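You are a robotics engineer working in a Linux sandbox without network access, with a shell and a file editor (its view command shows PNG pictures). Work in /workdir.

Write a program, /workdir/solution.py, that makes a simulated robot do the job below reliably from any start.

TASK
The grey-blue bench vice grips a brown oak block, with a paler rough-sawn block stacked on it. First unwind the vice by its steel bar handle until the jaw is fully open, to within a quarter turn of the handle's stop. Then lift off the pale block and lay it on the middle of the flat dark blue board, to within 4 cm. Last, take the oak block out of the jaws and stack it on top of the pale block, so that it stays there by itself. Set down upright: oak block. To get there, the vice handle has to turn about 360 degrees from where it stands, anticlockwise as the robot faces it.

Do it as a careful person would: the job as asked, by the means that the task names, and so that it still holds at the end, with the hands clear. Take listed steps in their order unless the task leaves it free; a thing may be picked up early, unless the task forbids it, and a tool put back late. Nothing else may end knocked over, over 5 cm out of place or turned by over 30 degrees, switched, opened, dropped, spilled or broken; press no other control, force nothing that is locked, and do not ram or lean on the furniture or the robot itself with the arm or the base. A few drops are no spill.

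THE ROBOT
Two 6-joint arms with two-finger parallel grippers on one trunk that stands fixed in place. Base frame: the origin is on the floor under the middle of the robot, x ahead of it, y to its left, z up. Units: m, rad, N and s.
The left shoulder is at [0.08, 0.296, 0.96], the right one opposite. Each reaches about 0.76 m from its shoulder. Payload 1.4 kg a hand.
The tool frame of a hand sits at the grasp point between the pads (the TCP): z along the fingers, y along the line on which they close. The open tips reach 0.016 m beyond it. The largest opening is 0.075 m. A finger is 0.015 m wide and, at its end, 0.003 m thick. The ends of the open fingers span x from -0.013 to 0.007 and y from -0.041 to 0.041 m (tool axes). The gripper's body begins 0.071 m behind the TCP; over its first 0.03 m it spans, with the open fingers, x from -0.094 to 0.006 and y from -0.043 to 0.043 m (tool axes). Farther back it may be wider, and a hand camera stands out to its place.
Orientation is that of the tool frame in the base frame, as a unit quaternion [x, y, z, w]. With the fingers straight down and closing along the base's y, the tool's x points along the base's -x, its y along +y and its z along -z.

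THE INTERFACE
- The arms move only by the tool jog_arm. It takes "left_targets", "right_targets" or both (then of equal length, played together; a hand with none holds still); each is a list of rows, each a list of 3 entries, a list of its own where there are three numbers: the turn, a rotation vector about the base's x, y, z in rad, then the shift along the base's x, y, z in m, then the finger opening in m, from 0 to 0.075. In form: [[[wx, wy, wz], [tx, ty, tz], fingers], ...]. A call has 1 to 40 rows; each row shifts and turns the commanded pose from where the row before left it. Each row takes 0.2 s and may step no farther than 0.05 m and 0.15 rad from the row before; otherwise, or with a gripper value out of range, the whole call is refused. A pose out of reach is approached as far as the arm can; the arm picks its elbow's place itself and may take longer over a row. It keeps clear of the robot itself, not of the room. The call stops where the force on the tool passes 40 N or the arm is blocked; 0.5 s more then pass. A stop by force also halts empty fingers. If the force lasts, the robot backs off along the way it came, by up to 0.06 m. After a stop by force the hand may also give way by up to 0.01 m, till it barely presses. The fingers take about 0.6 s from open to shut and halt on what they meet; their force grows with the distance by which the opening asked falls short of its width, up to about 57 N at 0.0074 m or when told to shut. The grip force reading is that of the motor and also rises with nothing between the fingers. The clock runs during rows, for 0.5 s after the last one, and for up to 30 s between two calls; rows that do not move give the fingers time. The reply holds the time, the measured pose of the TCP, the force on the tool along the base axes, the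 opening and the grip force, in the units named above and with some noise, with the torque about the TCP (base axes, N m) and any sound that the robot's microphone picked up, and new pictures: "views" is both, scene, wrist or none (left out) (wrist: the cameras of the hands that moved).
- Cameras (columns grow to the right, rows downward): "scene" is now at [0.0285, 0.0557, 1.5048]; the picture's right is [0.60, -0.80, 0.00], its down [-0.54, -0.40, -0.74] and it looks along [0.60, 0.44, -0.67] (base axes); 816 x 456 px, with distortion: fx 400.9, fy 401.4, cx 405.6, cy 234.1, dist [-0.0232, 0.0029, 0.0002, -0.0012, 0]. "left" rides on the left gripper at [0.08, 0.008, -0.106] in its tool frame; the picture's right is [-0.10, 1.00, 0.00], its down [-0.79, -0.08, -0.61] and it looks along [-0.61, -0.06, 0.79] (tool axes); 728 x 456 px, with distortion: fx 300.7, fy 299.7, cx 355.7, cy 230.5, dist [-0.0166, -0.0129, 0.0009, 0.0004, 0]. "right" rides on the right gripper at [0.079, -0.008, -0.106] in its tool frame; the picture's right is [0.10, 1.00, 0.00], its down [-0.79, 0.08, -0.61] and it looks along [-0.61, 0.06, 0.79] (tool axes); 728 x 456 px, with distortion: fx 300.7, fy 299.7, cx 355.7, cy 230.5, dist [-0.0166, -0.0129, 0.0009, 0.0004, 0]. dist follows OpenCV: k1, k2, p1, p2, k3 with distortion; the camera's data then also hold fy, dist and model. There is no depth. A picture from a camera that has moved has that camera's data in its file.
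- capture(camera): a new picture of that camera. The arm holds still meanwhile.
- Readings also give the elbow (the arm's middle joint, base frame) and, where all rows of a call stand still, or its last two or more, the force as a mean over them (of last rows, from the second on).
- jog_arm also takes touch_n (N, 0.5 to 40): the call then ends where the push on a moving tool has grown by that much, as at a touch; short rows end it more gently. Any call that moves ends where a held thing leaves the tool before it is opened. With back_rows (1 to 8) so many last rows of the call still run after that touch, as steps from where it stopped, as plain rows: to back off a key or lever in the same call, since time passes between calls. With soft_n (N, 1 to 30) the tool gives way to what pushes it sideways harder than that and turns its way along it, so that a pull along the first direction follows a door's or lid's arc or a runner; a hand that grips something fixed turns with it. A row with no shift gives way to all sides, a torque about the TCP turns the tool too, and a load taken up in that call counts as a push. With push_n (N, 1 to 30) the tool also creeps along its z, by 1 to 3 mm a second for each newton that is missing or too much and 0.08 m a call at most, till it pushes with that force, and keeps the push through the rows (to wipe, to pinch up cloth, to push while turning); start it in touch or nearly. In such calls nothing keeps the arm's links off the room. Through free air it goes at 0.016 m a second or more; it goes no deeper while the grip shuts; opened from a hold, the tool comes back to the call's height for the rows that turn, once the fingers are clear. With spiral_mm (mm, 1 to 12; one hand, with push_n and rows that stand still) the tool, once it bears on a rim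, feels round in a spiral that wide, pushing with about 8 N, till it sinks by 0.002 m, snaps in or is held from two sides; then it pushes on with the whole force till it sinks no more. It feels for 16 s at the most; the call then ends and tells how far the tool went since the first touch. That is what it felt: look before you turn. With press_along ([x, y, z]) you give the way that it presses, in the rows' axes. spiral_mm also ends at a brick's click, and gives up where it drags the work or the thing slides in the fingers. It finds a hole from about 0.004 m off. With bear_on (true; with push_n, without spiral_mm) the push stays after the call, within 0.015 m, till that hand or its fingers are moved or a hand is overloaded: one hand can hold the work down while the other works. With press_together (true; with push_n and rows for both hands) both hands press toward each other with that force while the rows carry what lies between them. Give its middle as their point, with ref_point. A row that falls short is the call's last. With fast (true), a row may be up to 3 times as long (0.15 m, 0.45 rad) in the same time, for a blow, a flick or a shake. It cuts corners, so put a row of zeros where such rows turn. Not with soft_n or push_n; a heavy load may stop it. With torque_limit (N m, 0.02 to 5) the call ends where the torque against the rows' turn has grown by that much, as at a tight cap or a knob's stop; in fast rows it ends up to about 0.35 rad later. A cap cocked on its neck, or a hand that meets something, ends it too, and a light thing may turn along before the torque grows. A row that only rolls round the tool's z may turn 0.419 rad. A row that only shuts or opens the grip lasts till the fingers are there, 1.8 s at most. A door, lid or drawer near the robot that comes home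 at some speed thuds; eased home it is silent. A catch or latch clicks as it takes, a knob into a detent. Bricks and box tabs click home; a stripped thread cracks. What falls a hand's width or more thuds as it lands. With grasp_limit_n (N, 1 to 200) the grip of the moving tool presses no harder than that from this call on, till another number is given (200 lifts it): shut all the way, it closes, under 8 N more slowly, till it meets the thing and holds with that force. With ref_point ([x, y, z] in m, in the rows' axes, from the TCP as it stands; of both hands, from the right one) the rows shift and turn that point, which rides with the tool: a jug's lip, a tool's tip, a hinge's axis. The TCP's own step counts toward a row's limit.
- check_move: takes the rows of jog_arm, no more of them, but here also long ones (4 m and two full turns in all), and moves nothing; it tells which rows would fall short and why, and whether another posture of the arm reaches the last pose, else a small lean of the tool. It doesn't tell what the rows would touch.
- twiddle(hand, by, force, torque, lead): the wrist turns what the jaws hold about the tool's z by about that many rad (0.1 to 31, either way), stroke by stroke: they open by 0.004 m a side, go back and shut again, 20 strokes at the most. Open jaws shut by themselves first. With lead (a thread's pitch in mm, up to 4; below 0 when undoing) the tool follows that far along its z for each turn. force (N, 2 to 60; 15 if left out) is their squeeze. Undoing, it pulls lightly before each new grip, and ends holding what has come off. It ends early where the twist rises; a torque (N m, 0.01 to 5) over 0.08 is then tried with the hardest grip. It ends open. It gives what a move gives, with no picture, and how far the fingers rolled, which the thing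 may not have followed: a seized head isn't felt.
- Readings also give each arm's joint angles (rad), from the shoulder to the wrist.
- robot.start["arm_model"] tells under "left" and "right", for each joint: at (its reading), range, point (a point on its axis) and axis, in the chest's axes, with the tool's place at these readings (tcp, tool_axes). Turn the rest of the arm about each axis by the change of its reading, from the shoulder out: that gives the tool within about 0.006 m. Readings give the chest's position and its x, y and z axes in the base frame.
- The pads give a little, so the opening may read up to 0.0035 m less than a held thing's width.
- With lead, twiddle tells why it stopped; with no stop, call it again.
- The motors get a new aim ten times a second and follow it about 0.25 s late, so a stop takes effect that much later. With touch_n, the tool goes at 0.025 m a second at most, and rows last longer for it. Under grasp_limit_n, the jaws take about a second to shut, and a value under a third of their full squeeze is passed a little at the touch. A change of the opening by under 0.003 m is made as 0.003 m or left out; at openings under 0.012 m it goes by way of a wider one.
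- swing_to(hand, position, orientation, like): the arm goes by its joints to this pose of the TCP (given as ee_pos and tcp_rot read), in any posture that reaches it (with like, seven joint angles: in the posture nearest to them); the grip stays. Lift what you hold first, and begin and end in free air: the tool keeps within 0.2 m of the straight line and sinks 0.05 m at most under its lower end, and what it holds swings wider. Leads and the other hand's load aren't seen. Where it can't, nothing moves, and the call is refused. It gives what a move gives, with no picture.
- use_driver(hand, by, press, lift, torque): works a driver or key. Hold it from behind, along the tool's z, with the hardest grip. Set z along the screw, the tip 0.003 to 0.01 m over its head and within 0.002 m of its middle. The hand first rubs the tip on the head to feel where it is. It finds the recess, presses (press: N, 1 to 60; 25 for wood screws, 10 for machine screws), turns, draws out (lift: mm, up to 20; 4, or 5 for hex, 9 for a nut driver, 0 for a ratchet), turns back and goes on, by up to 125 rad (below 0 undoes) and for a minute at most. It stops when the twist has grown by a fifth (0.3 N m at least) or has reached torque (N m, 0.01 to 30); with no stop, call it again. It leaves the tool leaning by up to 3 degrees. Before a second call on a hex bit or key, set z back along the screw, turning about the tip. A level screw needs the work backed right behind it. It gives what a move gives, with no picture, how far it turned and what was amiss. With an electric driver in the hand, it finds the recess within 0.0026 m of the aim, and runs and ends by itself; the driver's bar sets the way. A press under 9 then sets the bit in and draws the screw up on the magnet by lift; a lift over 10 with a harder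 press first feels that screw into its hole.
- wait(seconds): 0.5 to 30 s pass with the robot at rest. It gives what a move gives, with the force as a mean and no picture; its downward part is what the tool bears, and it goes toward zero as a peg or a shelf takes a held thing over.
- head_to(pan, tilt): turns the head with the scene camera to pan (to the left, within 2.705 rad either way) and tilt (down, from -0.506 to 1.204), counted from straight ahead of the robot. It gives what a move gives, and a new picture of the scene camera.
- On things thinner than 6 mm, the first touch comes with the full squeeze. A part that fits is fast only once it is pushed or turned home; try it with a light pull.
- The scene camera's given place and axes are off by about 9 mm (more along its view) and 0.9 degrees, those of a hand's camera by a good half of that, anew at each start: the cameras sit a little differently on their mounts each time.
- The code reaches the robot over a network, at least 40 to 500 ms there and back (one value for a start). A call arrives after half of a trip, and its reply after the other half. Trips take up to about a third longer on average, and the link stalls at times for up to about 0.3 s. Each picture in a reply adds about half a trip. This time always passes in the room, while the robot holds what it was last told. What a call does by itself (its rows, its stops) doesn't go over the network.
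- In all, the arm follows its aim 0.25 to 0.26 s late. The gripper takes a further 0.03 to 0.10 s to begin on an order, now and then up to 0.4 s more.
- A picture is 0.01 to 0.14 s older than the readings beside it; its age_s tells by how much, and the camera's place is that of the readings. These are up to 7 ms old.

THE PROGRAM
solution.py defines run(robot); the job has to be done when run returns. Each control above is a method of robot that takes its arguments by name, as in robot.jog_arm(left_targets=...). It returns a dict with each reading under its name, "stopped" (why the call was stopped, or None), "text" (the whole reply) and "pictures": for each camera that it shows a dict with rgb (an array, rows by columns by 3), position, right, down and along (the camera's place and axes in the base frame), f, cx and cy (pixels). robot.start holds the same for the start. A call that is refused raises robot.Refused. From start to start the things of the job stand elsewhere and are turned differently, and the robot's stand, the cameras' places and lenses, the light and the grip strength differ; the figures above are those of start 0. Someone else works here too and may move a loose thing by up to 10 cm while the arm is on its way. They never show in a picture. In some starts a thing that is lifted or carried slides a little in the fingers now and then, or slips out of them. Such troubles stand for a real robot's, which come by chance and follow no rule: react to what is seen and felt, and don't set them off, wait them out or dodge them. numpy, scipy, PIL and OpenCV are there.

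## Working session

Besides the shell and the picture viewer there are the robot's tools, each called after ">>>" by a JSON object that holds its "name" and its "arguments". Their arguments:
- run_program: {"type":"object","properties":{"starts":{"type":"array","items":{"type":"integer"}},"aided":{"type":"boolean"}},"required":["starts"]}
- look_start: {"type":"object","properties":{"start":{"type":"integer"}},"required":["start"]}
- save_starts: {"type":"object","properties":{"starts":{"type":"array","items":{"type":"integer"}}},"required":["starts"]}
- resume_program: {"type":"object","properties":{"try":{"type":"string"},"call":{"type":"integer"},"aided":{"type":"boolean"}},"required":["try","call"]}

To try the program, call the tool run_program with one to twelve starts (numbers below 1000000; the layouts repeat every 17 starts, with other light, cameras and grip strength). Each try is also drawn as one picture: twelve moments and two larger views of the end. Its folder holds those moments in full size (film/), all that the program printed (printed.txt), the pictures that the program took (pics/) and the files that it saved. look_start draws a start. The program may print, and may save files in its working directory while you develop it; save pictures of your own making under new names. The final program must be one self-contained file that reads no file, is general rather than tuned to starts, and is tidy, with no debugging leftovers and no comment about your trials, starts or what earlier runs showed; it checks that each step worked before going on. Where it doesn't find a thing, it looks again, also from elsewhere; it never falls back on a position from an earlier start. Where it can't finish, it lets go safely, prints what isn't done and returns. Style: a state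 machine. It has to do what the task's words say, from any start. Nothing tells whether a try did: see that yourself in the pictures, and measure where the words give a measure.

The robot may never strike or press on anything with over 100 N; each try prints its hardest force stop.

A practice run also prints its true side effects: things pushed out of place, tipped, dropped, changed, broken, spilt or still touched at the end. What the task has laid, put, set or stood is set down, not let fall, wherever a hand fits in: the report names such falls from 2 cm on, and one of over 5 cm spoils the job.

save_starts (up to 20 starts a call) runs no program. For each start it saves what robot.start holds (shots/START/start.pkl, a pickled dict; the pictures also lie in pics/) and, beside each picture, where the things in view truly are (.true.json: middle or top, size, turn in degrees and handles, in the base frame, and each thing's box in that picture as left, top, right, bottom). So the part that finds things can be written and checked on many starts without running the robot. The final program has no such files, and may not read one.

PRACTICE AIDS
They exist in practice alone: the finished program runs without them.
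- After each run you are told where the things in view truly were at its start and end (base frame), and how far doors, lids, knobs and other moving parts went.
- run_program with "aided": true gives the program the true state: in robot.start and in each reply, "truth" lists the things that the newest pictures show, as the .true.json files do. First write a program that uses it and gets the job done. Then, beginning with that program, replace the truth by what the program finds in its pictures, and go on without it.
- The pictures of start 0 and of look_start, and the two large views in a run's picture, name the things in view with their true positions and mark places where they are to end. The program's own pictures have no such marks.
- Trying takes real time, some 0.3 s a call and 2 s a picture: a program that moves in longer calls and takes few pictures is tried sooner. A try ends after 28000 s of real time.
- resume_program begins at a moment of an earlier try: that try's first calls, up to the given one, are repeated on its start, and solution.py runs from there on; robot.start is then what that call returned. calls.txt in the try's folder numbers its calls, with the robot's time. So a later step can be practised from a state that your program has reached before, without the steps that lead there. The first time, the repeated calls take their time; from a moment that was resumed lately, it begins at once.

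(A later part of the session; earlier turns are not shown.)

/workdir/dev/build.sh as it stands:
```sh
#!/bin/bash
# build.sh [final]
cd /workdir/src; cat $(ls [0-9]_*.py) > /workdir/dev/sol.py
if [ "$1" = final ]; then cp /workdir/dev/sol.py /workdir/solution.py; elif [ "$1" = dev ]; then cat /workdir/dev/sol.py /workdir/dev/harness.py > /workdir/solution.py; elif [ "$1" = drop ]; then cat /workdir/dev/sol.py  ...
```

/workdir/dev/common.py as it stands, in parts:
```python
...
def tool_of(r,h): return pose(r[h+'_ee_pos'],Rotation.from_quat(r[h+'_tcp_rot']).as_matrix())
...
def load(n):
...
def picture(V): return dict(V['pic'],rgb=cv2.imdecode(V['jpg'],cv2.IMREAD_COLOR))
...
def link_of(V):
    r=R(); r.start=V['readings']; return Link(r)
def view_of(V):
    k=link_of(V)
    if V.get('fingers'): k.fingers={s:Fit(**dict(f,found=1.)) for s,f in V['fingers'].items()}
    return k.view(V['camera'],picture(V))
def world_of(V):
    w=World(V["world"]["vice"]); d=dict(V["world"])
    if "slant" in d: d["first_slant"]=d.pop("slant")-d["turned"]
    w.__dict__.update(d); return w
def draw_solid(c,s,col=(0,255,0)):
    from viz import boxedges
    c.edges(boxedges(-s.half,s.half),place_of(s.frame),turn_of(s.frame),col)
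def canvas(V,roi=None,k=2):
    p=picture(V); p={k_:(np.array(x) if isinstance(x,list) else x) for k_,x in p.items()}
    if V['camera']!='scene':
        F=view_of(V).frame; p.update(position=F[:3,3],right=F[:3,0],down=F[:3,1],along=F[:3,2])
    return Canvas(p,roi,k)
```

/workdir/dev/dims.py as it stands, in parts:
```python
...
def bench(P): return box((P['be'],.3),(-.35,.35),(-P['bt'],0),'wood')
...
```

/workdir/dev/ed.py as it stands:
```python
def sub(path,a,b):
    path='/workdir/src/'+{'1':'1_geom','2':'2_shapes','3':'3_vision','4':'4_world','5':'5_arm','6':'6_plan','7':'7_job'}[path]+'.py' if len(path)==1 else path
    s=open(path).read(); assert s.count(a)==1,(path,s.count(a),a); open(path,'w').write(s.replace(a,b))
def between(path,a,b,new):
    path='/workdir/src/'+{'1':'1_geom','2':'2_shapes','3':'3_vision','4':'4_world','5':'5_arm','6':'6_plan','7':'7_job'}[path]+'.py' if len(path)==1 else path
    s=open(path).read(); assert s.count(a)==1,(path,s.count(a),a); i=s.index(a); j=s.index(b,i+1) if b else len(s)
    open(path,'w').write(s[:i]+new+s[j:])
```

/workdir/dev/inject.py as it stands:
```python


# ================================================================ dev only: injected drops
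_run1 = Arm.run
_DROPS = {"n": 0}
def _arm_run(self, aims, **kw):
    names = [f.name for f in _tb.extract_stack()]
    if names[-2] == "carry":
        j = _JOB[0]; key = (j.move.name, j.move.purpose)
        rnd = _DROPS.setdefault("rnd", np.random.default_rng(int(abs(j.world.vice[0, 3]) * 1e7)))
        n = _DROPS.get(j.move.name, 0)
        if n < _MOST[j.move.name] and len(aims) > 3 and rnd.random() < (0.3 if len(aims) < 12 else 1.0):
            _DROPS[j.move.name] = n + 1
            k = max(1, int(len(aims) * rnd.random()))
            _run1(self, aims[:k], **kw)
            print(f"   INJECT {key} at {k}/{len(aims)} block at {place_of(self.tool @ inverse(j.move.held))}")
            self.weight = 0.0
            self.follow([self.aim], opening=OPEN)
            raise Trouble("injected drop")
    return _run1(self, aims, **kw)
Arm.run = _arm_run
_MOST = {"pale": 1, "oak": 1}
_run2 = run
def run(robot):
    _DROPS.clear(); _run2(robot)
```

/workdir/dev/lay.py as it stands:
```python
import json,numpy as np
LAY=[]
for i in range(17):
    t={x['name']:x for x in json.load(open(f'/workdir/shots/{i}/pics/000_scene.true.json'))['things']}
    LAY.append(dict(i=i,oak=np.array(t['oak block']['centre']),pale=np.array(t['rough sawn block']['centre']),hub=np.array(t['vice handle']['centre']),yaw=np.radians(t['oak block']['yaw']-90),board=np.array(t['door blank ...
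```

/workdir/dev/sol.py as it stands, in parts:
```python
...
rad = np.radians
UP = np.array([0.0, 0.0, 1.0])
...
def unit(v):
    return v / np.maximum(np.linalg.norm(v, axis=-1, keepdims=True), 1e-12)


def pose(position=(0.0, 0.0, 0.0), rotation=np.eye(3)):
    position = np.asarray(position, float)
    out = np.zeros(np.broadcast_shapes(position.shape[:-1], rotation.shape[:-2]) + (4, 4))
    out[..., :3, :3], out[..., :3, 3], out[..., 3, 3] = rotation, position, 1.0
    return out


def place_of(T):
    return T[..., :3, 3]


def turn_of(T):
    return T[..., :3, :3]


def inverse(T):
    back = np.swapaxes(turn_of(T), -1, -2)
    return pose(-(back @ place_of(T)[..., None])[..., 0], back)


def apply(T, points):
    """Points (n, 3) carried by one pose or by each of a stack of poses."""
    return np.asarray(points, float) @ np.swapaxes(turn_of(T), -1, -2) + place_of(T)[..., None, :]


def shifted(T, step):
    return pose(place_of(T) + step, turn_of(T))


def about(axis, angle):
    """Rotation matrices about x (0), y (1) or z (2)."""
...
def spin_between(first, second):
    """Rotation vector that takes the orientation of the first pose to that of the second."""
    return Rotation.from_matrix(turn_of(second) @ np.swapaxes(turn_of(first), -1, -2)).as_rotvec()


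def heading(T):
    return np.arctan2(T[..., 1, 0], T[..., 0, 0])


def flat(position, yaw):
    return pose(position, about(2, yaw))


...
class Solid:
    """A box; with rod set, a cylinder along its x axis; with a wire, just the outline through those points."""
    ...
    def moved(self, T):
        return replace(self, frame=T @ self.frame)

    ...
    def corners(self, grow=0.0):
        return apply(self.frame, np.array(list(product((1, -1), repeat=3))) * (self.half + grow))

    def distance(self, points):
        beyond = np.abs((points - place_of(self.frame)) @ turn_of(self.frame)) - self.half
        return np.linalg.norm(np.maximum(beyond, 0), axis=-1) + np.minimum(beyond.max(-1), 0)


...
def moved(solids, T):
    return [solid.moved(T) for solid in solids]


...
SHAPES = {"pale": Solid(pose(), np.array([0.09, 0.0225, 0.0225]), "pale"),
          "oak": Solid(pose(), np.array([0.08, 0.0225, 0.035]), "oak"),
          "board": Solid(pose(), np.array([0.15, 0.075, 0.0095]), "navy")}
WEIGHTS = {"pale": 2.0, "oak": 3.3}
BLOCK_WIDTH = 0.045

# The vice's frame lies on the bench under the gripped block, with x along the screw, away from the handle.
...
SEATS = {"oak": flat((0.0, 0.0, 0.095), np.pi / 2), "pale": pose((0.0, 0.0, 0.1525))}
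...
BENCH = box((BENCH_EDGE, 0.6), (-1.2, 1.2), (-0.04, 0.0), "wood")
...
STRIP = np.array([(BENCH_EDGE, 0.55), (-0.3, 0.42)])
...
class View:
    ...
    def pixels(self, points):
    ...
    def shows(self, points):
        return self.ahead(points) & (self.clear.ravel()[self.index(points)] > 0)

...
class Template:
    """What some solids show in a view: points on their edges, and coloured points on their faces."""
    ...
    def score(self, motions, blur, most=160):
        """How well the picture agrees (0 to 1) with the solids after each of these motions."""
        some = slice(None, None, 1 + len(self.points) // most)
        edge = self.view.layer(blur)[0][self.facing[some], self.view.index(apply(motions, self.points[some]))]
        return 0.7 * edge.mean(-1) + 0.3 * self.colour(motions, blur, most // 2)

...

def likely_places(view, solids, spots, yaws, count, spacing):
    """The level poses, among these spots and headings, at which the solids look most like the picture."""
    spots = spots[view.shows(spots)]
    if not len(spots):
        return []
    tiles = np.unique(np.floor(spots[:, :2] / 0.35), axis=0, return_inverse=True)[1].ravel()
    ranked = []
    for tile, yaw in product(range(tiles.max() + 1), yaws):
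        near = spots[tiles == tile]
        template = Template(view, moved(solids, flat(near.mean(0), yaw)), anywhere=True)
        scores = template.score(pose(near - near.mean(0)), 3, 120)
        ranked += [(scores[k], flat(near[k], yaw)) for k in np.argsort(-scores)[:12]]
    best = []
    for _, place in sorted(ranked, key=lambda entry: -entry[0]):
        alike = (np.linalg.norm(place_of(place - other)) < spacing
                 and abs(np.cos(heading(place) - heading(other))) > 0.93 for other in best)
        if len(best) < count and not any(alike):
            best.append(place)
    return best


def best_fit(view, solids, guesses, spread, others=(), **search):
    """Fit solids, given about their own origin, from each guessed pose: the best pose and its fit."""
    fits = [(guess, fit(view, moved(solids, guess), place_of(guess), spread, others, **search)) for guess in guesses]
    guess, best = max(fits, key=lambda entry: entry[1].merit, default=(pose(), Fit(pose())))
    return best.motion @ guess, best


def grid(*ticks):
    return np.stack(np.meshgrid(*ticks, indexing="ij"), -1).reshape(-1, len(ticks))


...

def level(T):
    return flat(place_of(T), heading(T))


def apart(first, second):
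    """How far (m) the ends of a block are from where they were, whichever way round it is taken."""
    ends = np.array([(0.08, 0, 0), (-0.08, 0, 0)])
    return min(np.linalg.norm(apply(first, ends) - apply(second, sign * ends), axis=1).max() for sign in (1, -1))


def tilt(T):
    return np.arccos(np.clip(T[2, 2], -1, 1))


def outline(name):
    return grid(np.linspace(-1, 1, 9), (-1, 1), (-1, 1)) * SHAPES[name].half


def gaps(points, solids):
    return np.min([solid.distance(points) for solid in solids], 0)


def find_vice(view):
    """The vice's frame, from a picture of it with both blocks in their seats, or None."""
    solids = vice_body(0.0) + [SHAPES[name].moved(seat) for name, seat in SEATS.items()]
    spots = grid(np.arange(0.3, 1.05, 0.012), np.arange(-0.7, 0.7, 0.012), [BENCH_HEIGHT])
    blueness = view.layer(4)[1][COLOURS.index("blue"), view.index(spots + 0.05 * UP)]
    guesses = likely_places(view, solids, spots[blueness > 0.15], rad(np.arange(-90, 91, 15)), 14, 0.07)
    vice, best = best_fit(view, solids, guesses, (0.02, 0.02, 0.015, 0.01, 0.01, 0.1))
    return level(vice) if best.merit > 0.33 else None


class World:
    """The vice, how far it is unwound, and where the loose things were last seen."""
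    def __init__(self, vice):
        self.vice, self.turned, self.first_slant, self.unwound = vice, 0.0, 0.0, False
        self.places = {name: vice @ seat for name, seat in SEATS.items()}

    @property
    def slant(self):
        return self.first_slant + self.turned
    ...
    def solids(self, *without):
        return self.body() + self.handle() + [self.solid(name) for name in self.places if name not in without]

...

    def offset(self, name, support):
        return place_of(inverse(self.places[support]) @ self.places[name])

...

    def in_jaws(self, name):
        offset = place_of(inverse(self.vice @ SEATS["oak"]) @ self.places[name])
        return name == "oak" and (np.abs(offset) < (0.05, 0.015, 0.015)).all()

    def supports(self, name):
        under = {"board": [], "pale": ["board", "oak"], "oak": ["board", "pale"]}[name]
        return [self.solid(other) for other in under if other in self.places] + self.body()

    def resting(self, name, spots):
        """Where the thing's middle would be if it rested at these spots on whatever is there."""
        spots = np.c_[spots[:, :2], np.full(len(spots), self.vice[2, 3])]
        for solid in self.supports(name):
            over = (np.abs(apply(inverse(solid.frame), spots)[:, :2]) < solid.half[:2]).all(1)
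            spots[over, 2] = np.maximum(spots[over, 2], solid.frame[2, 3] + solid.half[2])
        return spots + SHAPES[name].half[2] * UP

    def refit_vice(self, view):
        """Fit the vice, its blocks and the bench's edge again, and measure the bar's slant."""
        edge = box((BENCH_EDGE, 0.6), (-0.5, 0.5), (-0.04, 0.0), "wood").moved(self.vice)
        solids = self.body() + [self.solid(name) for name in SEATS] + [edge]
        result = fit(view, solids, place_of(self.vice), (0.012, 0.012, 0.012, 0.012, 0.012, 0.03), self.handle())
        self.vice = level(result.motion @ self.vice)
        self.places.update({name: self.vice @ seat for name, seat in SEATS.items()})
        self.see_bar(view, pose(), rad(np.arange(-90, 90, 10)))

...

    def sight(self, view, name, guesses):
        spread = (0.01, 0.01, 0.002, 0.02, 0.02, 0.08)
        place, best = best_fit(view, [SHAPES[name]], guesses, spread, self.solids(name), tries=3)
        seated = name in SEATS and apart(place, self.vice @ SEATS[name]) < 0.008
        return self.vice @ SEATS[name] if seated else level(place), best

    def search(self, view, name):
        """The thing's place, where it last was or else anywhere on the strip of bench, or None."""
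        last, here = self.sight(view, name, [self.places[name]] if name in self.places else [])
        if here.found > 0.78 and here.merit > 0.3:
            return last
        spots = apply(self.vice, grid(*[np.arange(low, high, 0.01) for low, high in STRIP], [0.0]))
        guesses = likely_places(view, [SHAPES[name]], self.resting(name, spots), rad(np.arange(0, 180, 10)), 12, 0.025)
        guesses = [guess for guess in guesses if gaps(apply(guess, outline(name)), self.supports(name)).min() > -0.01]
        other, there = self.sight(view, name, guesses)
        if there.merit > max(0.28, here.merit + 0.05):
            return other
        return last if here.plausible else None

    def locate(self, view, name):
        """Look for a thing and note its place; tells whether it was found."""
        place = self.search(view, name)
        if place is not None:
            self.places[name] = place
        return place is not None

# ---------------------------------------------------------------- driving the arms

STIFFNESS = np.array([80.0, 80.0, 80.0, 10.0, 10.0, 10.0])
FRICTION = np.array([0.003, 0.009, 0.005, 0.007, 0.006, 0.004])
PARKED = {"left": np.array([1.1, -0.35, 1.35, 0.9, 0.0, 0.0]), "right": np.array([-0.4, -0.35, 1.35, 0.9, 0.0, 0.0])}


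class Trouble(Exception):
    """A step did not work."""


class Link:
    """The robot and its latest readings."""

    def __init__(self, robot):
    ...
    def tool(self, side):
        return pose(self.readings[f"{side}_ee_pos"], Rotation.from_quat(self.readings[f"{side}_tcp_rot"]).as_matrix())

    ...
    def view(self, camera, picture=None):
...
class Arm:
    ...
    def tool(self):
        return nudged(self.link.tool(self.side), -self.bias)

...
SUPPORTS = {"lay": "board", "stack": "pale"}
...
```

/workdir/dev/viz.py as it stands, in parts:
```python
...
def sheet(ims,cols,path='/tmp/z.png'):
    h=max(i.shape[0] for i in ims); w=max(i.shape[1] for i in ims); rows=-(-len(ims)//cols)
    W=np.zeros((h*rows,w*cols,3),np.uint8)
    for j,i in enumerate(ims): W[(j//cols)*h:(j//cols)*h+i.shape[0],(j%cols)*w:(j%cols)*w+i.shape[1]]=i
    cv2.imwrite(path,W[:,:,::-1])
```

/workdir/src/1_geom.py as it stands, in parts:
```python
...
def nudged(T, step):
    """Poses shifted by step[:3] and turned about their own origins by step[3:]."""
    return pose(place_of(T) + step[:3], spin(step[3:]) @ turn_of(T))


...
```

```bash
cd /workdir && cat dev/viz.py | head -60; cat > dev/drops.py <<'E'
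import sys; sys.path.insert(0,'/workdir/dev')
from common import *
def drop_views():
    out=[]
    for st in (34,35,38,40,41,43,46,47):
        L=load(f'10_{st}'); seen=set()
        for k,V in enumerate(L['views']):
            if V['camera']=='scene' and V['state']=='ASSESS':
                key=tuple(np.round(np.r_[V['truth']['oak']['centre'],V['truth']['pale']['centre']],2))
                if key not in seen: seen.add(key); out.append((st,k,V))
    return out
if __name__=='__main__':
    for st,k,V in drop_views():
        t=V['truth']; print(st,k,'pale',t['pale']['centre'],t['pale']['yaw'],t['pale']['tilt'],'oak',t['oak']['centre'],t['oak']['yaw'],t['oak']['tilt'])
    print(t['oak'])
E
python dev/drops.py
```

```text
import numpy as np, cv2, pickle, json
from kin import *
def proj(c,P):
    P=np.asarray(P,float); d=P-c['position']
    z=d@c['along']; x=d@c['right']/z; y=d@c['down']/z
    k1,k2,p1,p2,k3=c['dist']; r=x*x+y*y; g=1+r*(k1+r*(k2+r*k3))
    return np.stack([c['f']*(x*g+2*p1*x*y+p2*(r+2*x*x))+c['cx'],c['fy']*(y*g+p1*(r+2*y*y)+2*p2*x*y)+c['cy']],-1)
def boxedges(lo,hi):
    E=[]
    for a in range(3):
        b,c=(a+1)%3,(a+2)%3
        for i in(lo[b],hi[b]):
            for j in(lo[c],hi[c]):
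                p=np.zeros(3);q=np.zeros(3);p[a]=lo[a];q[a]=hi[a];p[b]=q[b]=i;p[c]=q[c]=j;E.append((p,q))
    return E
class Canvas:
    def __init__(s,c,roi=None,k=3):
        s.c=c; im=c['rgb']; 
        if roi is None: roi=(0,0,im.shape[1],im.shape[0])
        s.roi=roi; s.k=k
        M=np.array([[k,0,-k*roi[0]+(k-1)/2],[0,k,-k*roi[1]+(k-1)/2]],float)
        s.M=M; s.im=cv2.warpAffine(im,M,(int((roi[2]-roi[0])*k),int((roi[3]-roi[1])*k)),flags=cv2.INTER_CUBIC)
    def px(s,u): return np.asarray(u)@s.M[:,:2].T+s.M[:,2]
    def edges(s,E,p=np.zeros(3),R=np.eye(3),col=(0,255,0)):
        for a,b in E:
            t=np.linspace(0,1,8)[:,None]; P=(np.array(a)*(1-t)+np.array(b)*t)@R.T+p
            if ((P-s.c['position'])@s.c['along']).min()<.02: continue
            cv2.polylines(s.im,[(s.px(proj(s.c,P))*16).astype(np.int32)],False,col,1,cv2.LINE_AA,4)
    def dots(s,U,col=(255,0,0),r=1):
        for u in s.px(U): cv2.circle(s.im,tuple((u*16).astype(int)),r*16,col,-1,cv2.LINE_AA,4)
def sheet(ims,cols,path='/tmp/z.png'):
    h=max(i.shape[0] for i in ims); w=max(i.shape[1] for i in ims); rows=-(-len(ims)//cols)
    W=np.zeros((h*rows,w*cols,3),np.uint8)
    for j,i in enumerate(ims): W[(j//cols)*h:(j//cols)*h+i.shape[0],(j%cols)*w:(j%cols)*w+i.shape[1]]=i
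    cv2.imwrite(path,W[:,:,::-1])
34 5 pale [0.559, 0.177, 1.052] 135.0 0 oak [0.56, 0.178, 0.995] 135.0 0
34 7 pale [0.452, 0.292, 0.922] 55.0 90 oak [0.559, 0.178, 0.995] 134.0 0
34 11 pale [0.628, 0.435, 0.941] -98.0 90 oak [0.559, 0.178, 0.995] 134.0 0
34 13 pale [0.628, 0.444, 0.941] -107.0 90 oak [0.612, 0.338, 0.935] 162.0 107
35 5 pale [0.594, 0.142, 1.052] 135.0 0 oak [0.595, 0.142, 0.995] 135.0 0
35 7 pale [0.433, 0.304, 0.922] 176.0 0 oak [0.595, 0.142, 0.995] 135.0 0
35 11 pale [0.426, 0.31, 0.922] 164.0 0 oak [0.595, 0.142, 0.995] 135.0 0
35 15 pale [0.656, 0.51, 0.941] 101.0 0 oak [0.595, 0.142, 0.995] 135.0 0
35 17 pale [0.656, 0.51, 0.941] 101.0 0 oak [0.567, 0.155, 1.028] 135.0 56
38 5 pale [0.736, 0.0, 1.052] 135.0 0 oak [0.736, 0.001, 0.995] 135.0 0
38 7 pale [0.075, -0.377, 0.022] 152.0 0 oak [0.736, 0.001, 0.995] 135.0 0
40 5 pale [0.62, -0.02, 1.052] 90.0 0 oak [0.622, -0.02, 0.995] 90.0 0
40 7 pale [0.793, 0.203, 0.941] 83.0 0 oak [0.622, -0.02, 0.995] 90.0 0
40 11 pale [0.803, 0.222, 0.941] 84.0 0 oak [0.622, -0.02, 0.995] 90.0 0
40 19 pale [0.811, 0.221, 0.941] 83.0 0 oak [0.622, -0.02, 0.995] 90.0 0
41 5 pale [0.523, 0.283, 1.052] 135.0 0 oak [0.524, 0.284, 0.995] 135.0 0
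41 7 pale [0.562, 0.464, 0.922] 131.0 0 oak [0.524, 0.284, 0.995] 135.0 0
41 11 pale [0.395, 0.41, 0.922] 135.0 0 oak [0.524, 0.284, 0.995] 135.0 0
41 15 pale [0.603, 0.661, 0.941] 115.0 0 oak [0.524, 0.284, 0.995] 135.0 0
41 17 pale [0.601, 0.667, 0.941] 113.0 0 oak [0.639, 0.509, 0.922] -149.0 90
43 5 pale [0.523, 0.283, 1.052] 135.0 0 oak [0.524, 0.284, 0.995] 135.0 0
43 7 pale [0.649, 0.594, 0.941] 120.0 0 oak [0.524, 0.284, 0.995] 135.0 0
43 9 pale [0.642, 0.598, 0.941] 113.0 0 oak [0.655, 0.504, 0.941] -175.0 90
46 5 pale [0.453, 0.283, 1.052] 135.0 0 oak [0.454, 0.284, 0.995] 135.0 0
46 7 pale [0.541, 0.495, 0.941] 96.0 0 oak [0.454, 0.284, 0.995] 135.0 0
46 11 pale [0.589, 0.617, 0.941] 120.0 0 oak [0.454, 0.284, 0.995] 135.0 0
46 13 pale [0.589, 0.617, 0.941] 120.0 0 oak [0.463, 0.341, 1.05] 131.0 0
46 17 pale [0.589, 0.617, 0.941] 120.0 0 oak [0.599, 0.625, 0.999] -150.0 0
47 5 pale [0.594, 0.283, 1.052] 135.0 0 oak [0.595, 0.284, 0.995] 135.0 0
47 7 pale [0.566, 0.56, 0.941] 94.0 0 oak [0.595, 0.284, 0.995] 135.0 0
47 11 pale [0.552, 0.608, 0.941] 102.0 0 oak [0.595, 0.284, 0.995] 135.0 0
47 13 pale [0.552, 0.608, 0.941] 102.0 0 oak [0.536, 0.374, 0.981] 141.0 90
{'name': 'oak block', 'centre': [0.536, 0.374, 0.981], 'size': [0.16, 0.045, 0.07], 'yaw': 141.0, 'tilt': 90, 'foot_top_z': [0.9, 1.061]}
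```

```bash
cd /workdir && cat > /tmp/dv.py <<'E'
import sys; sys.path.insert(0,'/workdir/dev')
from drops import *
ims=[]
for st,k,V in drop_views():
    if (st,k) in ((34,13),(35,17),(41,17),(43,9),(47,13),(38,7)):
        v=view_of(V); c=v.pixels(np.array(V['truth']['oak']['centre'])).round().astype(int)
        ims.append(canvas(V,(c[0]-110,c[1]-80,c[0]+110,c[1]+80),2.4).im); print(st,k,V['truth']['oak'])
sheet(ims,3)
E
python /tmp/dv.py
```

```text
34 13 {'name': 'oak block', 'centre': [0.612, 0.338, 0.935], 'size': [0.16, 0.045, 0.07], 'yaw': 162.0, 'tilt': 107, 'foot_top_z': [0.9, 0.971]}
35 17 {'name': 'oak block', 'centre': [0.567, 0.155, 1.028], 'size': [0.16, 0.045, 0.07], 'yaw': 135.0, 'tilt': 56, 'foot_top_z': [0.99, 1.066]}
38 7 {'name': 'oak block', 'centre': [0.736, 0.001, 0.995], 'size': [0.16, 0.045, 0.07], 'yaw': 135.0, 'tilt': 0, 'foot_top_z': [0.96, 1.03]}
41 17 {'name': 'oak block', 'centre': [0.639, 0.509, 0.922], 'size': [0.16, 0.045, 0.07], 'yaw': -149.0, 'tilt': 90, 'foot_top_z': [0.9, 0.945]}
43 9 {'name': 'oak block', 'centre': [0.655, 0.504, 0.941], 'size': [0.16, 0.045, 0.07], 'yaw': -175.0, 'tilt': 90, 'foot_top_z': [0.919, 0.964]}
47 13 {'name': 'oak block', 'centre': [0.536, 0.374, 0.981], 'size': [0.16, 0.045, 0.07], 'yaw': 141.0, 'tilt': 90, 'foot_top_z': [0.9, 1.061]}
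```

View /tmp/z.png

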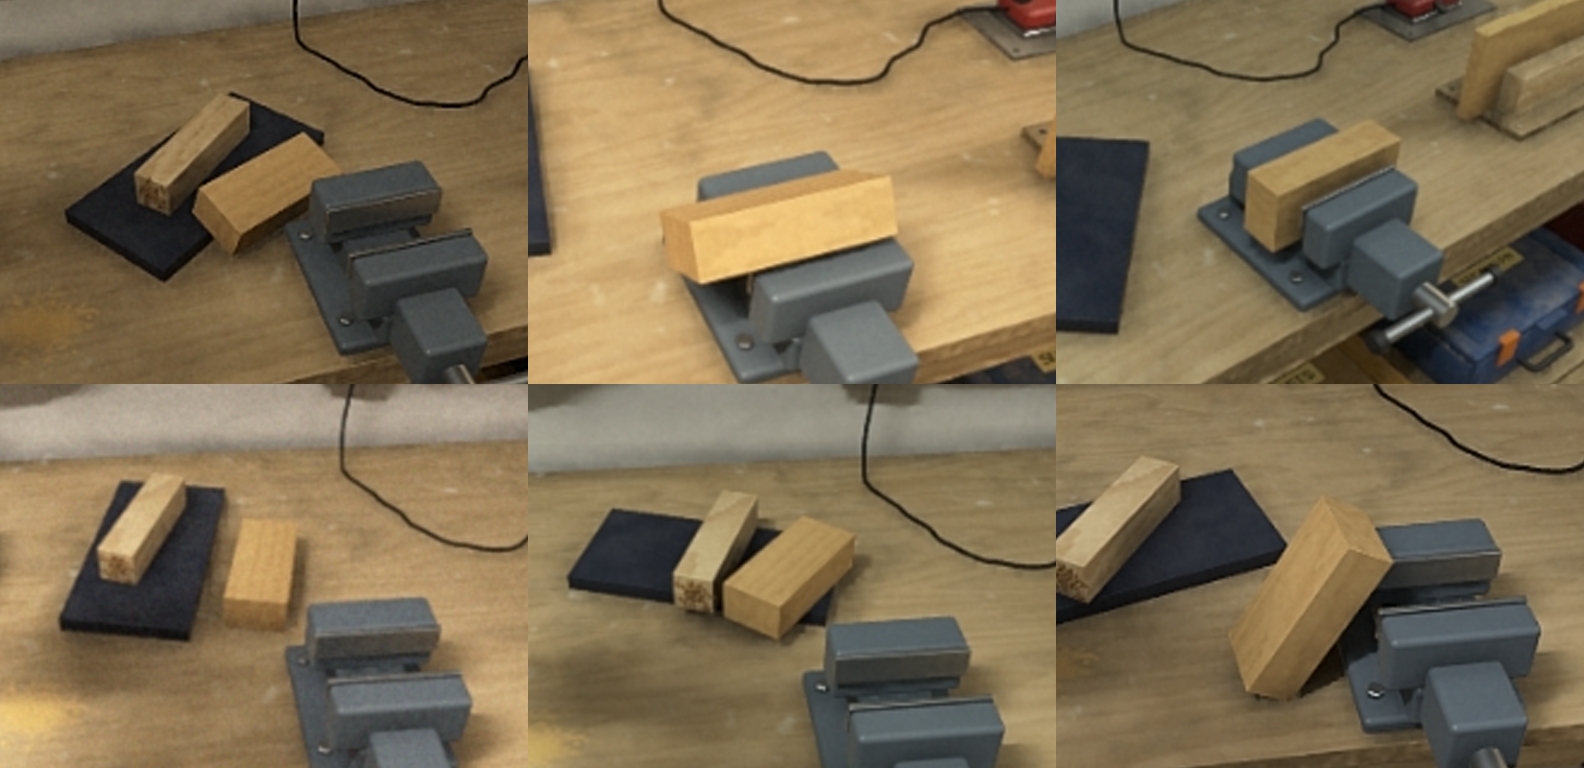

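```bash
cd /workdir && python - <<'E'
import sys; sys.path.insert(0,'dev')
from ed import *
between('3','def likely_places','def best_fit','''def likely_places(view, solids, spots, turns, count, spacing):
    """The poses, among these spots and orientations, at which the solids look most like the picture."""
    spots = spots[view.shows(spots)]
    if not len(spots):
        return []
    tiles = np.unique(np.floor(spots[:, :2] / 0.35), axis=0, return_inverse=True)[1].ravel()
    ranked = []
    for tile, turn in product(range(tiles.max() + 1), turns):
        near = spots[tiles == tile]
        template = Template(view, moved(solids, pose(near.mean(0), turn)), anywhere=True)
        scores = template.score(pose(near - near.mean(0)), 3, 120)
        ranked += [(scores[k], pose(near[k], turn)) for k in np.argsort(-scores)[:12]]
    best = []
    for _, place in sorted(ranked, key=lambda entry: -entry[0]):
        alike = (np.linalg.norm(place_of(place - other)) < spacing
                 and np.abs(np.diag(turn_of(inverse(place) @ other))).min() > 0.93 for other in best)
        if len(best) < count and not any(alike):
            best.append(place)
    return best


''')
sub('4','rad(np.arange(-90, 91, 15)), 14, 0.07)','about(2, rad(np.arange(-90, 91, 15))), 14, 0.07)')
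between('4','def level(T)','def apart','''def level(T):
    """The nearest pose at which a thing lies flat, on whichever of its long sides."""
    quarters = np.rint(np.arctan2(T[2, 1], T[2, 2]) / (np.pi / 2))
    return flat(place_of(T), heading(T)) @ pose(rotation=about(0, quarters * np.pi / 2))


def attitudes(yaws, pitches, rolls):
    yaw, pitch, roll = rad(grid(yaws, pitches, rolls)).T
    return about(2, yaw) @ about(1, pitch) @ about(0, roll)


''')
between('4','def outline','def gaps','''def outline(name, across=2):
    return grid(np.linspace(-1, 1, 9), *[np.linspace(-1, 1, across)] * 2) * SHAPES[name].half


''')
sub('4','''        self.places = {name: vice @ seat for name, seat in SEATS.items()}

''','''        self.places = {name: vice @ seat for name, seat in SEATS.items()}
        self.fallen = {}

''')
between('4','    def offset(self','    def in_jaws','''    def in_place(self, name, margin=0.0):
        """Whether a block was set down, and rests upright near enough to the middle of its support."""
        support = SUPPORTS[name]
        x, y, z = np.abs(place_of(inverse(self.places[support]) @ self.places[name]))
        room = 0.034 - np.hypot(x, y) if name == "pale" else min(0.05 - x, 0.012 - y)
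        rests = abs(z - SHAPES[support].half[2] - SHAPES[name].half[2]) < 0.012 and tilt(self.places[name]) < 0.1
        return rests and room > margin and name not in self.fallen

    def oak_in_the_way(self):
        """Whether the oak block lies on or against the pale one, or where that is to go."""
        others = [self.solid("pale"), Solid(self.places["board"], np.array([0.05, 0.05, 0.05]))]
        return not self.in_jaws("oak") and gaps(apply(self.places["oak"], outline("oak", 5)), others).min() < 0.008

''')
sub('4','''return name == "oak" and (np.abs(offset) < (0.05, 0.015, 0.015)).all()''','''return name == "oak" and (np.abs(offset) < (0.05, 0.015, 0.015)).all() and tilt(self.places[name]) < 0.1''')
between('4','    def resting','    def refit_vice','''    def heights(self, name, spots):
        """How high the things are on which this one might rest, at each of these spots."""
        tops = np.full(len(spots), self.vice[2, 3])
        for solid in self.supports(name):
            top = solid.corners()[:, 2].max()
            over = solid.distance(np.c_[spots[:, :2], np.full(len(spots), top)]) < 0.001
            tops[over] = np.maximum(tops[over], top)
        return tops

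''')
between('4','    def sight(self',None,'''    def sight(self, view, name, guesses):
        spread = (0.01, 0.01, 0.002, 0.02, 0.02, 0.08)
        place, best = best_fit(view, [SHAPES[name]], guesses, spread, self.solids(name), tries=3)
        if name in SEATS and apart(place, self.vice @ SEATS[name]) < 0.008 and tilt(place) < 0.1:
            return self.vice @ SEATS[name], best
        return level(place) if np.linalg.norm(spin_between(place, level(place))) < 0.08 else place, best

    def flat_guesses(self, view, name, spots):
        guesses = []
        for roll, half in ((0, SHAPES[name].half[2]), (90, SHAPES[name].half[1]))[:2 if name == "oak" else 1]:
            middles = np.c_[spots[:, :2], self.heights(name, spots) + half]
            guesses += likely_places(view, [SHAPES[name]], middles, attitudes(range(0, 180, 10), [0], [roll]), 12, 0.025)
        return [guess for guess in guesses if gaps(apply(guess, outline(name)), self.supports(name)).min() > -0.01]

    def tilted_guesses(self, view, name, spots):
        """The picture tells how a block is tilted; how far off it is follows from its having to touch something."""
        turns = attitudes(range(0, 180, 15), (-55, -25, 0, 25, 55), range(0, 180 if name == "oak" else 90, 45))
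        others, guesses = self.solids(name), []
        for guess in likely_places(view, [SHAPES[name]], spots + 0.07 * UP, turns, 16, 0.025):
            spread = (0.015, 0.015, 0.02, 0.2, 0.2, 0.15)
            place, best = best_fit(view, [SHAPES[name]], [guess], spread, others, tries=3)
            shifts = np.arange(-0.06, 0.06, 0.002)
            places = shifted(place, np.outer(shifts, unit(place_of(place) - view.eye)))
            misfit = np.abs(gaps(apply(places, outline(name, 7)), others + [BENCH.moved(self.vice)]).min(1))
            nearest = np.argmin(misfit + 0.1 * np.abs(shifts))
            if best.plausible and misfit[nearest] < 0.004:
                guesses.append(places[nearest])
        return guesses

    def search(self, view, name, thorough=True):
        """The thing's place: where it last was, or else flat or at last tilted anywhere on the strip of bench."""
        spots = apply(self.vice, grid(*[np.arange(low, high, 0.01) for low, high in STRIP], [0.0]))
        place, best = self.sight(view, name, [self.places[name]] if name in self.places else [])
        least = max(0.28, best.merit + 0.05)
        for guesses in (self.flat_guesses, self.tilted_guesses)[:2 if thorough and name != "board" else 1]:
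            if best.found > 0.78 and best.merit > 0.3:
                break
            other, there = self.sight(view, name, guesses(view, name, spots))
            if there.merit > least:
                place, best, least = other, there, there.merit + 0.08
        return place if best.plausible else None

    def right_way_up(self, name, place):
        """A block's sides look alike. Its top is the one that faces up, or away from where it has toppled from."""
        top = self.places[name][:3, 2] if name in self.places else UP
        if name == "oak" and name in self.fallen and name not in self.places:
            top = UP + 1.5 * unit((place_of(place) - self.fallen[name]) * (1, 1, 0))
        sides = place @ pose(rotation=about(0, rad(np.arange(0, 360, 90 if name == "pale" else 180))))
        return sides[np.argmax(sides[:, :3, 2] @ top)]

    def locate(self, view, name):
        """Look for a thing and note its place; tells whether it was found."""
        place = self.search(view, name)
        if place is not None:
            self.places[name] = self.right_way_up(name, place)
        return place is not None
''')
sub('2','''BLOCK_WIDTH = 0.045
''','''SUPPORTS = {"pale": "board", "oak": "pale"}
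''')
E
bash dev/build.sh; cat > /tmp/ts.py <<'E'
import sys; sys.path.insert(0,'/workdir/dev')
from drops import *
import sol
ims=[]
_s=World.sight
def sight(self,view,name,guesses):
    t=time.time(); p,b=_s(self,view,name,guesses)
    if name!='board': print(f'     {name} n={len(guesses)} {place_of(p)} y{np.degrees(heading(p)):.0f} t{np.degrees(tilt(p)):.0f} found {b.found:.2f} col {b.colour:.2f} merit {b.merit:.2f} {time.time()-t:.1f}s')
    return p,b
World.sight=sight
for st,k,V in drop_views():
    if (st,k) in ((34,13),(35,17),(41,17),(43,9),(47,13),(38,7)):
        v=view_of(V); w=world_of(V); w.fallen={}; print(st,k,list(w.places)); t=time.time()
        missing=[n for n in ('board','oak','pale') if not w.locate(v,n)]
        missing=[n for n in missing if not w.locate(v,n)]
        print('  missing',missing,f'{time.time()-t:.1f}s',{n:((place_of(p)-V['truth'][n]['centre'])*1000).round() for n,p in w.places.items()},V['truth']['oak']['tilt'])
        c=v.pixels(np.array(V['truth']['oak']['centre'])).round().astype(int)
        C=canvas(V,(c[0]-110,c[1]-80,c[0]+110,c[1]+80),2.4)
        for n in w.places: draw_solid(C,w.solid(n),{'oak':(0,255,0),'pale':(255,0,255),'board':(0,255,255)}[n])
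        ims.append(C.im)
sheet(ims,3)
E
python /tmp/ts.py
```

```text
34 13 ['board', 'pale']
     oak n=0 [0. 0. 0.] y0 t0 found 0.00 col 0.00 merit 0.00 0.0s
     oak n=24 [0.639 0.345 0.912] y160 t90 found 0.74 col 0.92 merit 0.44 3.3s
     oak n=9 [0.617 0.334 0.933] y-18 t108 found 0.96 col 0.91 merit 0.73 1.0s
     pale n=1 [0.643 0.446 0.93 ] y-1 t0 found 1.00 col 0.68 merit 0.67 0.1s
  missing [] 22.0s {'board': array([ 15.,   2., -12.]), 'pale': array([ 15.,   2., -11.]), 'oak': array([ 5., -4., -2.])} 107
35 17 ['board', 'pale']
     oak n=0 [0. 0. 0.] y0 t0 found 0.00 col 0.00 merit 0.00 0.0s
     oak n=23 [0.593 0.494 0.962] y10 t90 found 0.66 col 0.48 merit 0.24 3.3s
     oak n=1 [0.567 0.154 1.012] y123 t12 found 0.59 col 0.64 merit 0.23 0.1s
     pale n=1 [0.642 0.517 0.917] y11 t0 found 0.95 col 0.71 merit 0.63 0.1s
     oak n=0 [0. 0. 0.] y0 t0 found 0.00 col 0.00 merit 0.00 0.0s
     oak n=23 [0.593 0.494 0.962] y10 t90 found 0.66 col 0.48 merit 0.24 3.1s
     oak n=1 [0.567 0.154 1.012] y123 t12 found 0.59 col 0.64 merit 0.23 0.1s
  missing ['oak'] 36.8s {'board': array([-14.,   7., -25.]), 'pale': array([-14.,   7., -24.])} 56
38 7 ['oak', 'board']
     oak n=1 [ 0.76  -0.001  0.989] y135 t0 found 0.98 col 0.88 merit 0.75 0.1s
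     pale n=0 [0. 0. 0.] y0 t0 found 0.00 col 0.00 merit 0.00 0.0s
     pale n=10 [1.231 0.231 0.917] y109 t0 found 0.47 col 0.55 merit 0.13 1.0s
     pale n=5 [1.116 0.268 0.954] y15 t26 found 0.75 col 0.60 merit 0.29 0.5s
  missing [] 9.9s {'oak': array([24., -2., -6.]), 'board': array([26.,  1., -6.]), 'pale': array([1041.,  645.,  932.])} 0
41 17 ['board', 'pale']
     oak n=0 [0. 0. 0.] y0 t0 found 0.00 col 0.00 merit 0.00 0.0s
     oak n=24 [0.642 0.514 0.923] y31 t90 found 0.89 col 0.98 merit 0.68 3.1s
     pale n=1 [0.603 0.672 0.945] y22 t0 found 0.89 col 0.68 merit 0.52 0.1s
  missing [] 5.5s {'board': array([3., 7., 3.]), 'pale': array([2., 5., 4.]), 'oak': array([3., 5., 1.])} 90
43 9 ['board', 'pale']
     oak n=0 [0. 0. 0.] y0 t0 found 0.00 col 0.00 merit 0.00 0.0s
     oak n=23 [0.666 0.515 0.931] y5 t90 found 0.98 col 0.97 merit 0.82 3.1s
     pale n=1 [0.654 0.611 0.931] y23 t0 found 0.96 col 0.63 merit 0.59 0.1s
  missing [] 7.6s {'board': array([ 10.,  12., -10.]), 'pale': array([ 12.,  13., -10.]), 'oak': array([ 11.,  11., -10.])} 90
47 13 ['board', 'pale']
     oak n=0 [0. 0. 0.] y0 t0 found 0.00 col 0.00 merit 0.00 0.0s
     oak n=24 [0.534 0.831 0.912] y58 t0 found 0.53 col 0.52 merit 0.16 3.1s
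     oak n=4 [0.525 0.381 0.957] y142 t90 found 0.86 col 0.98 merit 0.65 0.6s
     pale n=1 [0.541 0.618 0.917] y12 t0 found 0.93 col 0.70 merit 0.60 0.1s
  missing [] 18.7s {'board': array([-14.,   8., -23.]), 'pale': array([-11.,  10., -24.]), 'oak': array([-11.,   7., -24.])} 90
```

View /tmp/z.png

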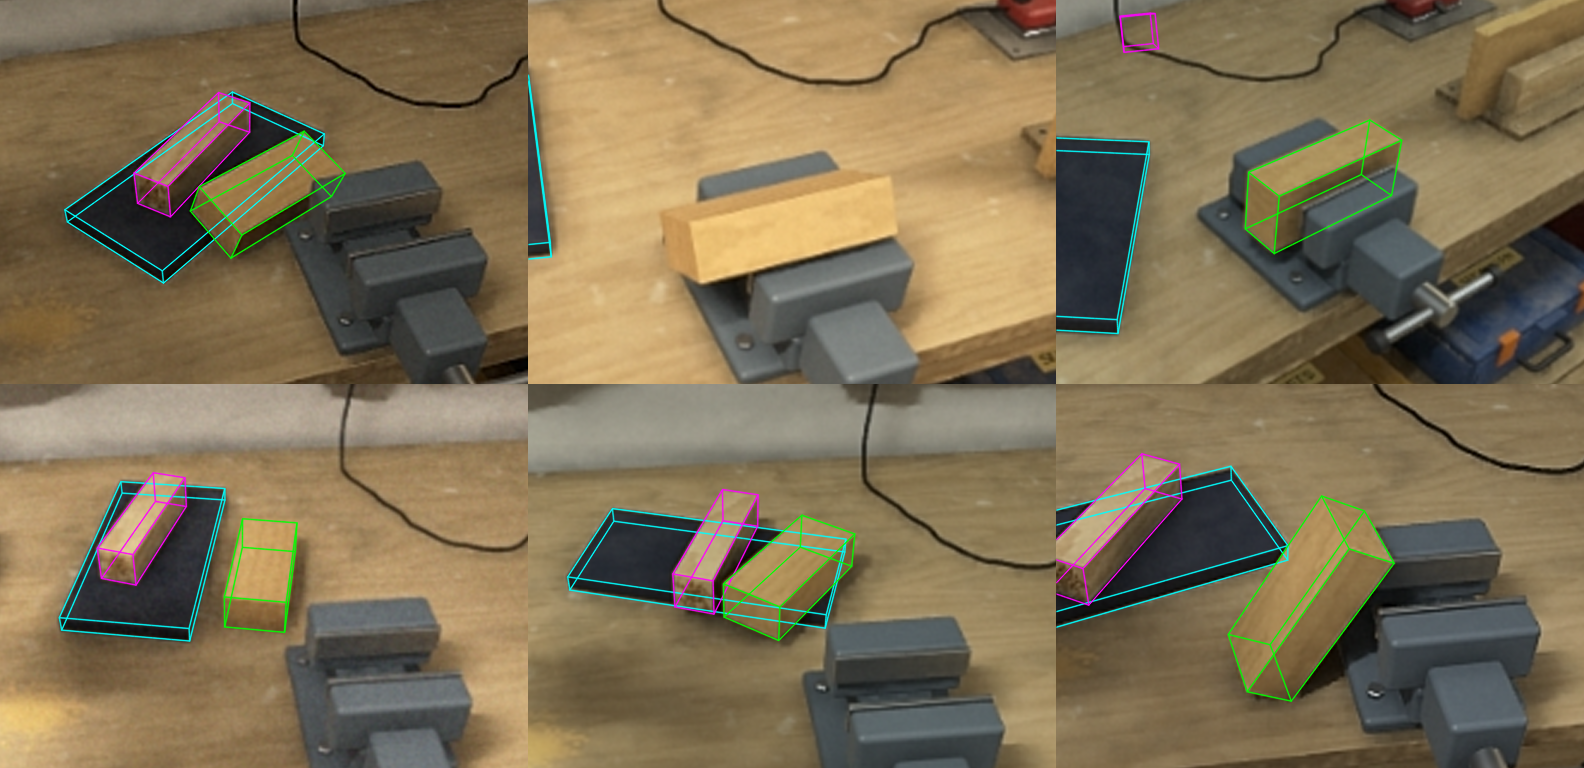

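```bash
cd /workdir && cat > /tmp/t35.py <<'E'
import sys; sys.path.insert(0,'/workdir/dev')
from drops import *
L=load('10_35'); V=L['views'][17]; view=view_of(V); w=world_of(V); w.fallen={}; name='oak'
spots = apply(w.vice, grid(*[np.arange(low, high, 0.01) for low, high in STRIP], [0.0]))
turns = attitudes(range(0, 180, 15), (-55, -25, 0, 25, 55), range(0, 180 if name == "oak" else 90, 45))
others=w.solids(name); print('true',np.array(V['truth']['oak']['centre'])+(-.014,.007,-.025))
for mid in (spots+.07*UP, np.c_[spots[:,:2],w.heights(name,spots)+.04]):
  t=time.time(); G=likely_places(view, [SHAPES[name]], mid, turns, 16, 0.025); print(time.time()-t)
  for guess in G:
    place, best = best_fit(view, [SHAPES[name]], [guess], (0.015, 0.015, 0.02, 0.2, 0.2, 0.15), others, tries=3)
    shifts = np.arange(-0.06, 0.06, 0.002)
    places = shifted(place, np.outer(shifts, unit(place_of(place) - view.eye)))
    g = gaps(apply(places, outline(name, 7)), others + [BENCH.moved(w.vice)]).min(1); n=np.argmin(abs(g)+.1*abs(shifts))
    print(place_of(guess),f'y{np.degrees(heading(guess)):.0f} t{np.degrees(tilt(guess)):.0f} ->',place_of(place),f'y{np.degrees(heading(place)):.0f} t{np.degrees(tilt(place)):.0f} found {best.found:.2f} merit {best.merit:.2f} shift {shifts[n]:.3f} gap {g[n]:.3f}')
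E
python /tmp/t35.py
```

```text
true [0.553 0.162 1.003]
11.138585329055786
[0.598 0.177 0.948] y135 t135 -> [0.603 0.162 0.954] y124 t140 found 0.64 merit 0.29 shift -0.060 gap -0.011
[0.619 0.156 0.948] y135 t135 -> [0.609 0.163 0.948] y125 t132 found 0.62 merit 0.27 shift -0.060 gap -0.014
[0.619 0.156 0.948] y120 t130 -> [0.612 0.158 0.95 ] y115 t128 found 0.55 merit 0.21 shift -0.002 gap -0.022
[0.605 0.184 0.948] y135 t45 -> [0.61  0.178 0.953] y136 t44 found 0.42 merit 0.11 shift -0.060 gap -0.006
[ 0.809 -0.008  0.948] y165 t130 -> [ 0.805 -0.002  0.942] y170 t124 found 0.42 merit 0.11 shift -0.018 gap 0.000
[0.605 0.156 0.948] y150 t130 -> [0.599 0.155 0.963] y147 t132 found 0.57 merit 0.25 shift -0.058 gap -0.012
[0.612 0.163 0.948] y105 t50 -> [0.613 0.163 0.951] y106 t51 found 0.55 merit 0.20 shift -0.060 gap -0.016
[0.548 0.198 0.948] y30 t90 -> [0.551 0.2   0.958] y31 t84 found 0.69 merit 0.34 shift -0.052 gap -0.014
[0.598 0.177 0.948] y105 t130 -> [0.602 0.154 0.958] y112 t130 found 0.70 merit 0.35 shift -0.060 gap -0.014
[0.626 0.163 0.948] y135 t45 -> [0.62  0.168 0.937] y120 t43 found 0.65 merit 0.27 shift -0.060 gap -0.016
[0.612 0.177 0.948] y150 t50 -> [0.604 0.189 0.943] y147 t45 found 0.66 merit 0.32 shift 0.002 gap -0.022
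[0.591 0.184 0.948] y150 t130 -> [0.597 0.162 0.954] y158 t130 found 0.63 merit 0.29 shift 0.006 gap -0.021
[0.612 0.191 0.948] y135 t0 -> [0.613 0.191 0.945] y139 t8 found 0.38 merit 0.10 shift -0.060 gap -0.017
[0.612 0.163 0.948] y120 t0 -> [0.607 0.168 0.972] y123 t12 found 0.61 merit 0.25 shift -0.060 gap -0.002
[0.591 0.198 0.948] y150 t50 -> [0.595 0.197 0.943] y153 t45 found 0.58 merit 0.23 shift -0.002 gap -0.021
[0.606 0.495 0.948] y30 t50 -> [0.609 0.496 0.954] y30 t46 found 0.64 merit 0.24 shift 0.002 gap -0.019
11.184268951416016
[0.577 0.17  0.977] y135 t135 -> [0.556 0.161 1.005] y134 t125 found 0.89 merit 0.63 shift 0.000 gap 0.000
[0.591 0.156 0.977] y120 t130 -> [0.593 0.154 0.972] y114 t129 found 0.74 merit 0.38 shift -0.060 gap -0.003
[0.584 0.149 0.977] y150 t130 -> [0.577 0.148 0.985] y150 t135 found 0.76 merit 0.43 shift -0.052 gap -0.000
[ 0.852 -0.008  0.918] y165 t130 -> [ 0.848 -0.006  0.913] y170 t127 found 0.36 merit 0.08 shift -0.060 gap -0.005
[0.562 0.17  0.977] y150 t130 -> [0.571 0.147 0.991] y151 t134 found 0.82 merit 0.50 shift -0.046 gap -0.000
[0.591 0.156 0.977] y135 t45 -> [0.59  0.157 0.968] y120 t44 found 0.62 merit 0.27 shift -0.022 gap -0.013
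[0.57  0.177 0.977] y135 t45 -> [0.576 0.164 0.98 ] y135 t45 found 0.60 merit 0.26 shift -0.014 gap -0.003
[0.527 0.135 1.032] y150 t130 -> [0.54  0.14  1.023] y157 t129 found 0.84 merit 0.53 shift -0.006 gap -0.000
[0.52  0.142 1.032] y105 t130 -> [0.534 0.131 1.033] y94 t118 found 0.54 merit 0.20 shift -0.006 gap -0.001
[0.513 0.149 1.032] y135 t135 -> [0.535 0.158 1.024] y138 t125 found 0.73 merit 0.42 shift 0.022 gap -0.000
[0.591 0.156 0.977] y120 t50 -> [0.592 0.156 0.973] y114 t46 found 0.73 merit 0.36 shift -0.036 gap -0.006
[0.556 0.22  0.934] y30 t90 -> [0.565 0.207 0.946] y33 t85 found 0.65 merit 0.30 shift 0.000 gap -0.021
[0.598 0.149 0.977] y135 t135 -> [0.58  0.162 0.976] y130 t136 found 0.71 merit 0.39 shift -0.038 gap -0.000
[0.823 0.006 0.918] y165 t130 -> [ 0.826 -0.001  0.931] y172 t125 found 0.44 merit 0.12 shift -0.034 gap 0.000
[0.591 0.156 0.977] y120 t0 -> [0.594 0.164 0.984] y123 t12 found 0.68 merit 0.31 shift -0.044 gap -0.000
[0.562 0.17  0.977] y105 t130 -> [0.576 0.146 0.987] y110 t128 found 0.71 merit 0.38 shift -0.052 gap -0.001
```

```bash
cd /workdir && python - <<'E'
import sys; sys.path.insert(0,'dev')
from ed import *
sub('4','''        others, guesses = self.solids(name), []
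        for guess in likely_places(view, [SHAPES[name]], spots + 0.07 * UP, turns, 16, 0.025):
''','''        middles, others, guesses = np.c_[spots[:, :2], self.heights(name, spots) + 0.05], self.solids(name), []
        for guess in likely_places(view, [SHAPES[name]], middles, turns, 16, 0.025):
''')
sub('4','if best.plausible and misfit[nearest] < 0.004:','if best.merit > 0.38 and misfit[nearest] < 0.004:')
E
bash dev/build.sh; python - <<'E'
import sys; sys.path.insert(0,'/workdir/dev')
from common import *
for d in sorted(glob.glob('/workdir/runs/009*')+glob.glob('/workdir/runs/010*')):
    r=d.split('/')[-1].replace('start',''); L=load(r); o=[]
    for k,V in enumerate(L['views']):
        if V['state']=='CARRY':
            m=V['move']; t=V['truth'][m['name']]; tool=nudged(tool_of(V['readings'],m['arm']),-V['bias'][m['arm']]); g=tool@inverse(m['held'])
            off=place_of(V['world']['places']['board'])-V['truth']['board']['centre']
            e=turn_of(g).T@(np.array(t['centre'])+off-place_of(g)); o.append(f"{m['name'][0]}{(e*1000).round().astype(int)}t{t['tilt']}")
    print(r,' '.join(o))
E
```

```text
009_21 p[ 6  8 -2]t0 p[ 6  8 -2]t0 p[ 4 -3 -1]t2 p[ 4 -3 -1]t2 o[ 4 -4 -3]t3 o[ 4 -4 -3]t3
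009_22 p[ 2 -1 -5]t2 p[ 2 -1 -5]t2 p[ 4 -5 -5]t1 p[ 4 -5 -5]t1 o[ 4 -5 -3]t1 o[ 4 -5 -3]t1
009_23 p[ -3 -13 -15]t3 p[ -3 -13 -15]t3 o[ 13  -6 -22]t5 o[ 13  -6 -22]t5
009_25 p[ 6  1 -2]t0 p[ 6  1 -2]t0 p[ 2 -4  0]t2 p[ 2 -4  0]t2 o[ 3 -6 -6]t5 o[ 3 -6 -6]t5
009_26 p[ 0  2 -5]t3 p[ 0  2 -5]t3 o[ 4 -5 -2]t3 o[ 4 -5 -2]t3
009_27 p[-6  4 -1]t1 p[-6  4 -1]t1 p[  3  -8 -10]t3 p[  3  -8 -10]t3 o[ 1 -9 -4]t3 o[ 1 -9 -4]t3
009_28 p[-1 10 -3]t1 p[-1 10 -3]t1 p[ 1 -4 -4]t2 p[ 1 -4 -4]t2 o[ 2 -3 -3]t2 o[ 2 -3 -3]t2
009_29 p[  5 -12  -9]t4 p[  5 -12  -9]t4 o[  6  -2 -10]t1 o[  6  -2 -10]t1
009_30 p[ 5  0 -8]t1 p[ 5  0 -8]t1 o[ 6 -2 -7]t2 o[ 6 -2 -7]t2
009_33 p[ 1 -5  1]t0 p[ 1 -5  1]t0 p[ 0 -3 -1]t1 p[ 0 -2 -2]t1 o[ 5 -5 -4]t1 o[ 5 -5 -4]t1
010_34 p[ 5 -3 -4]t91
010_35 p[ 0 -1 -3]t0 p[  2  -7 -10]t1
010_38 
010_40 p[-5 -3 -2]t0 p[-2 -3 -1]t0
010_41 p[5 4 1]t1 p[ 9  1 -7]t2
010_43 
010_46 p[ 6 -5 -4]t1 o[ 2 -7 -8]t1
010_47 p[-1 -2  0]t0
```

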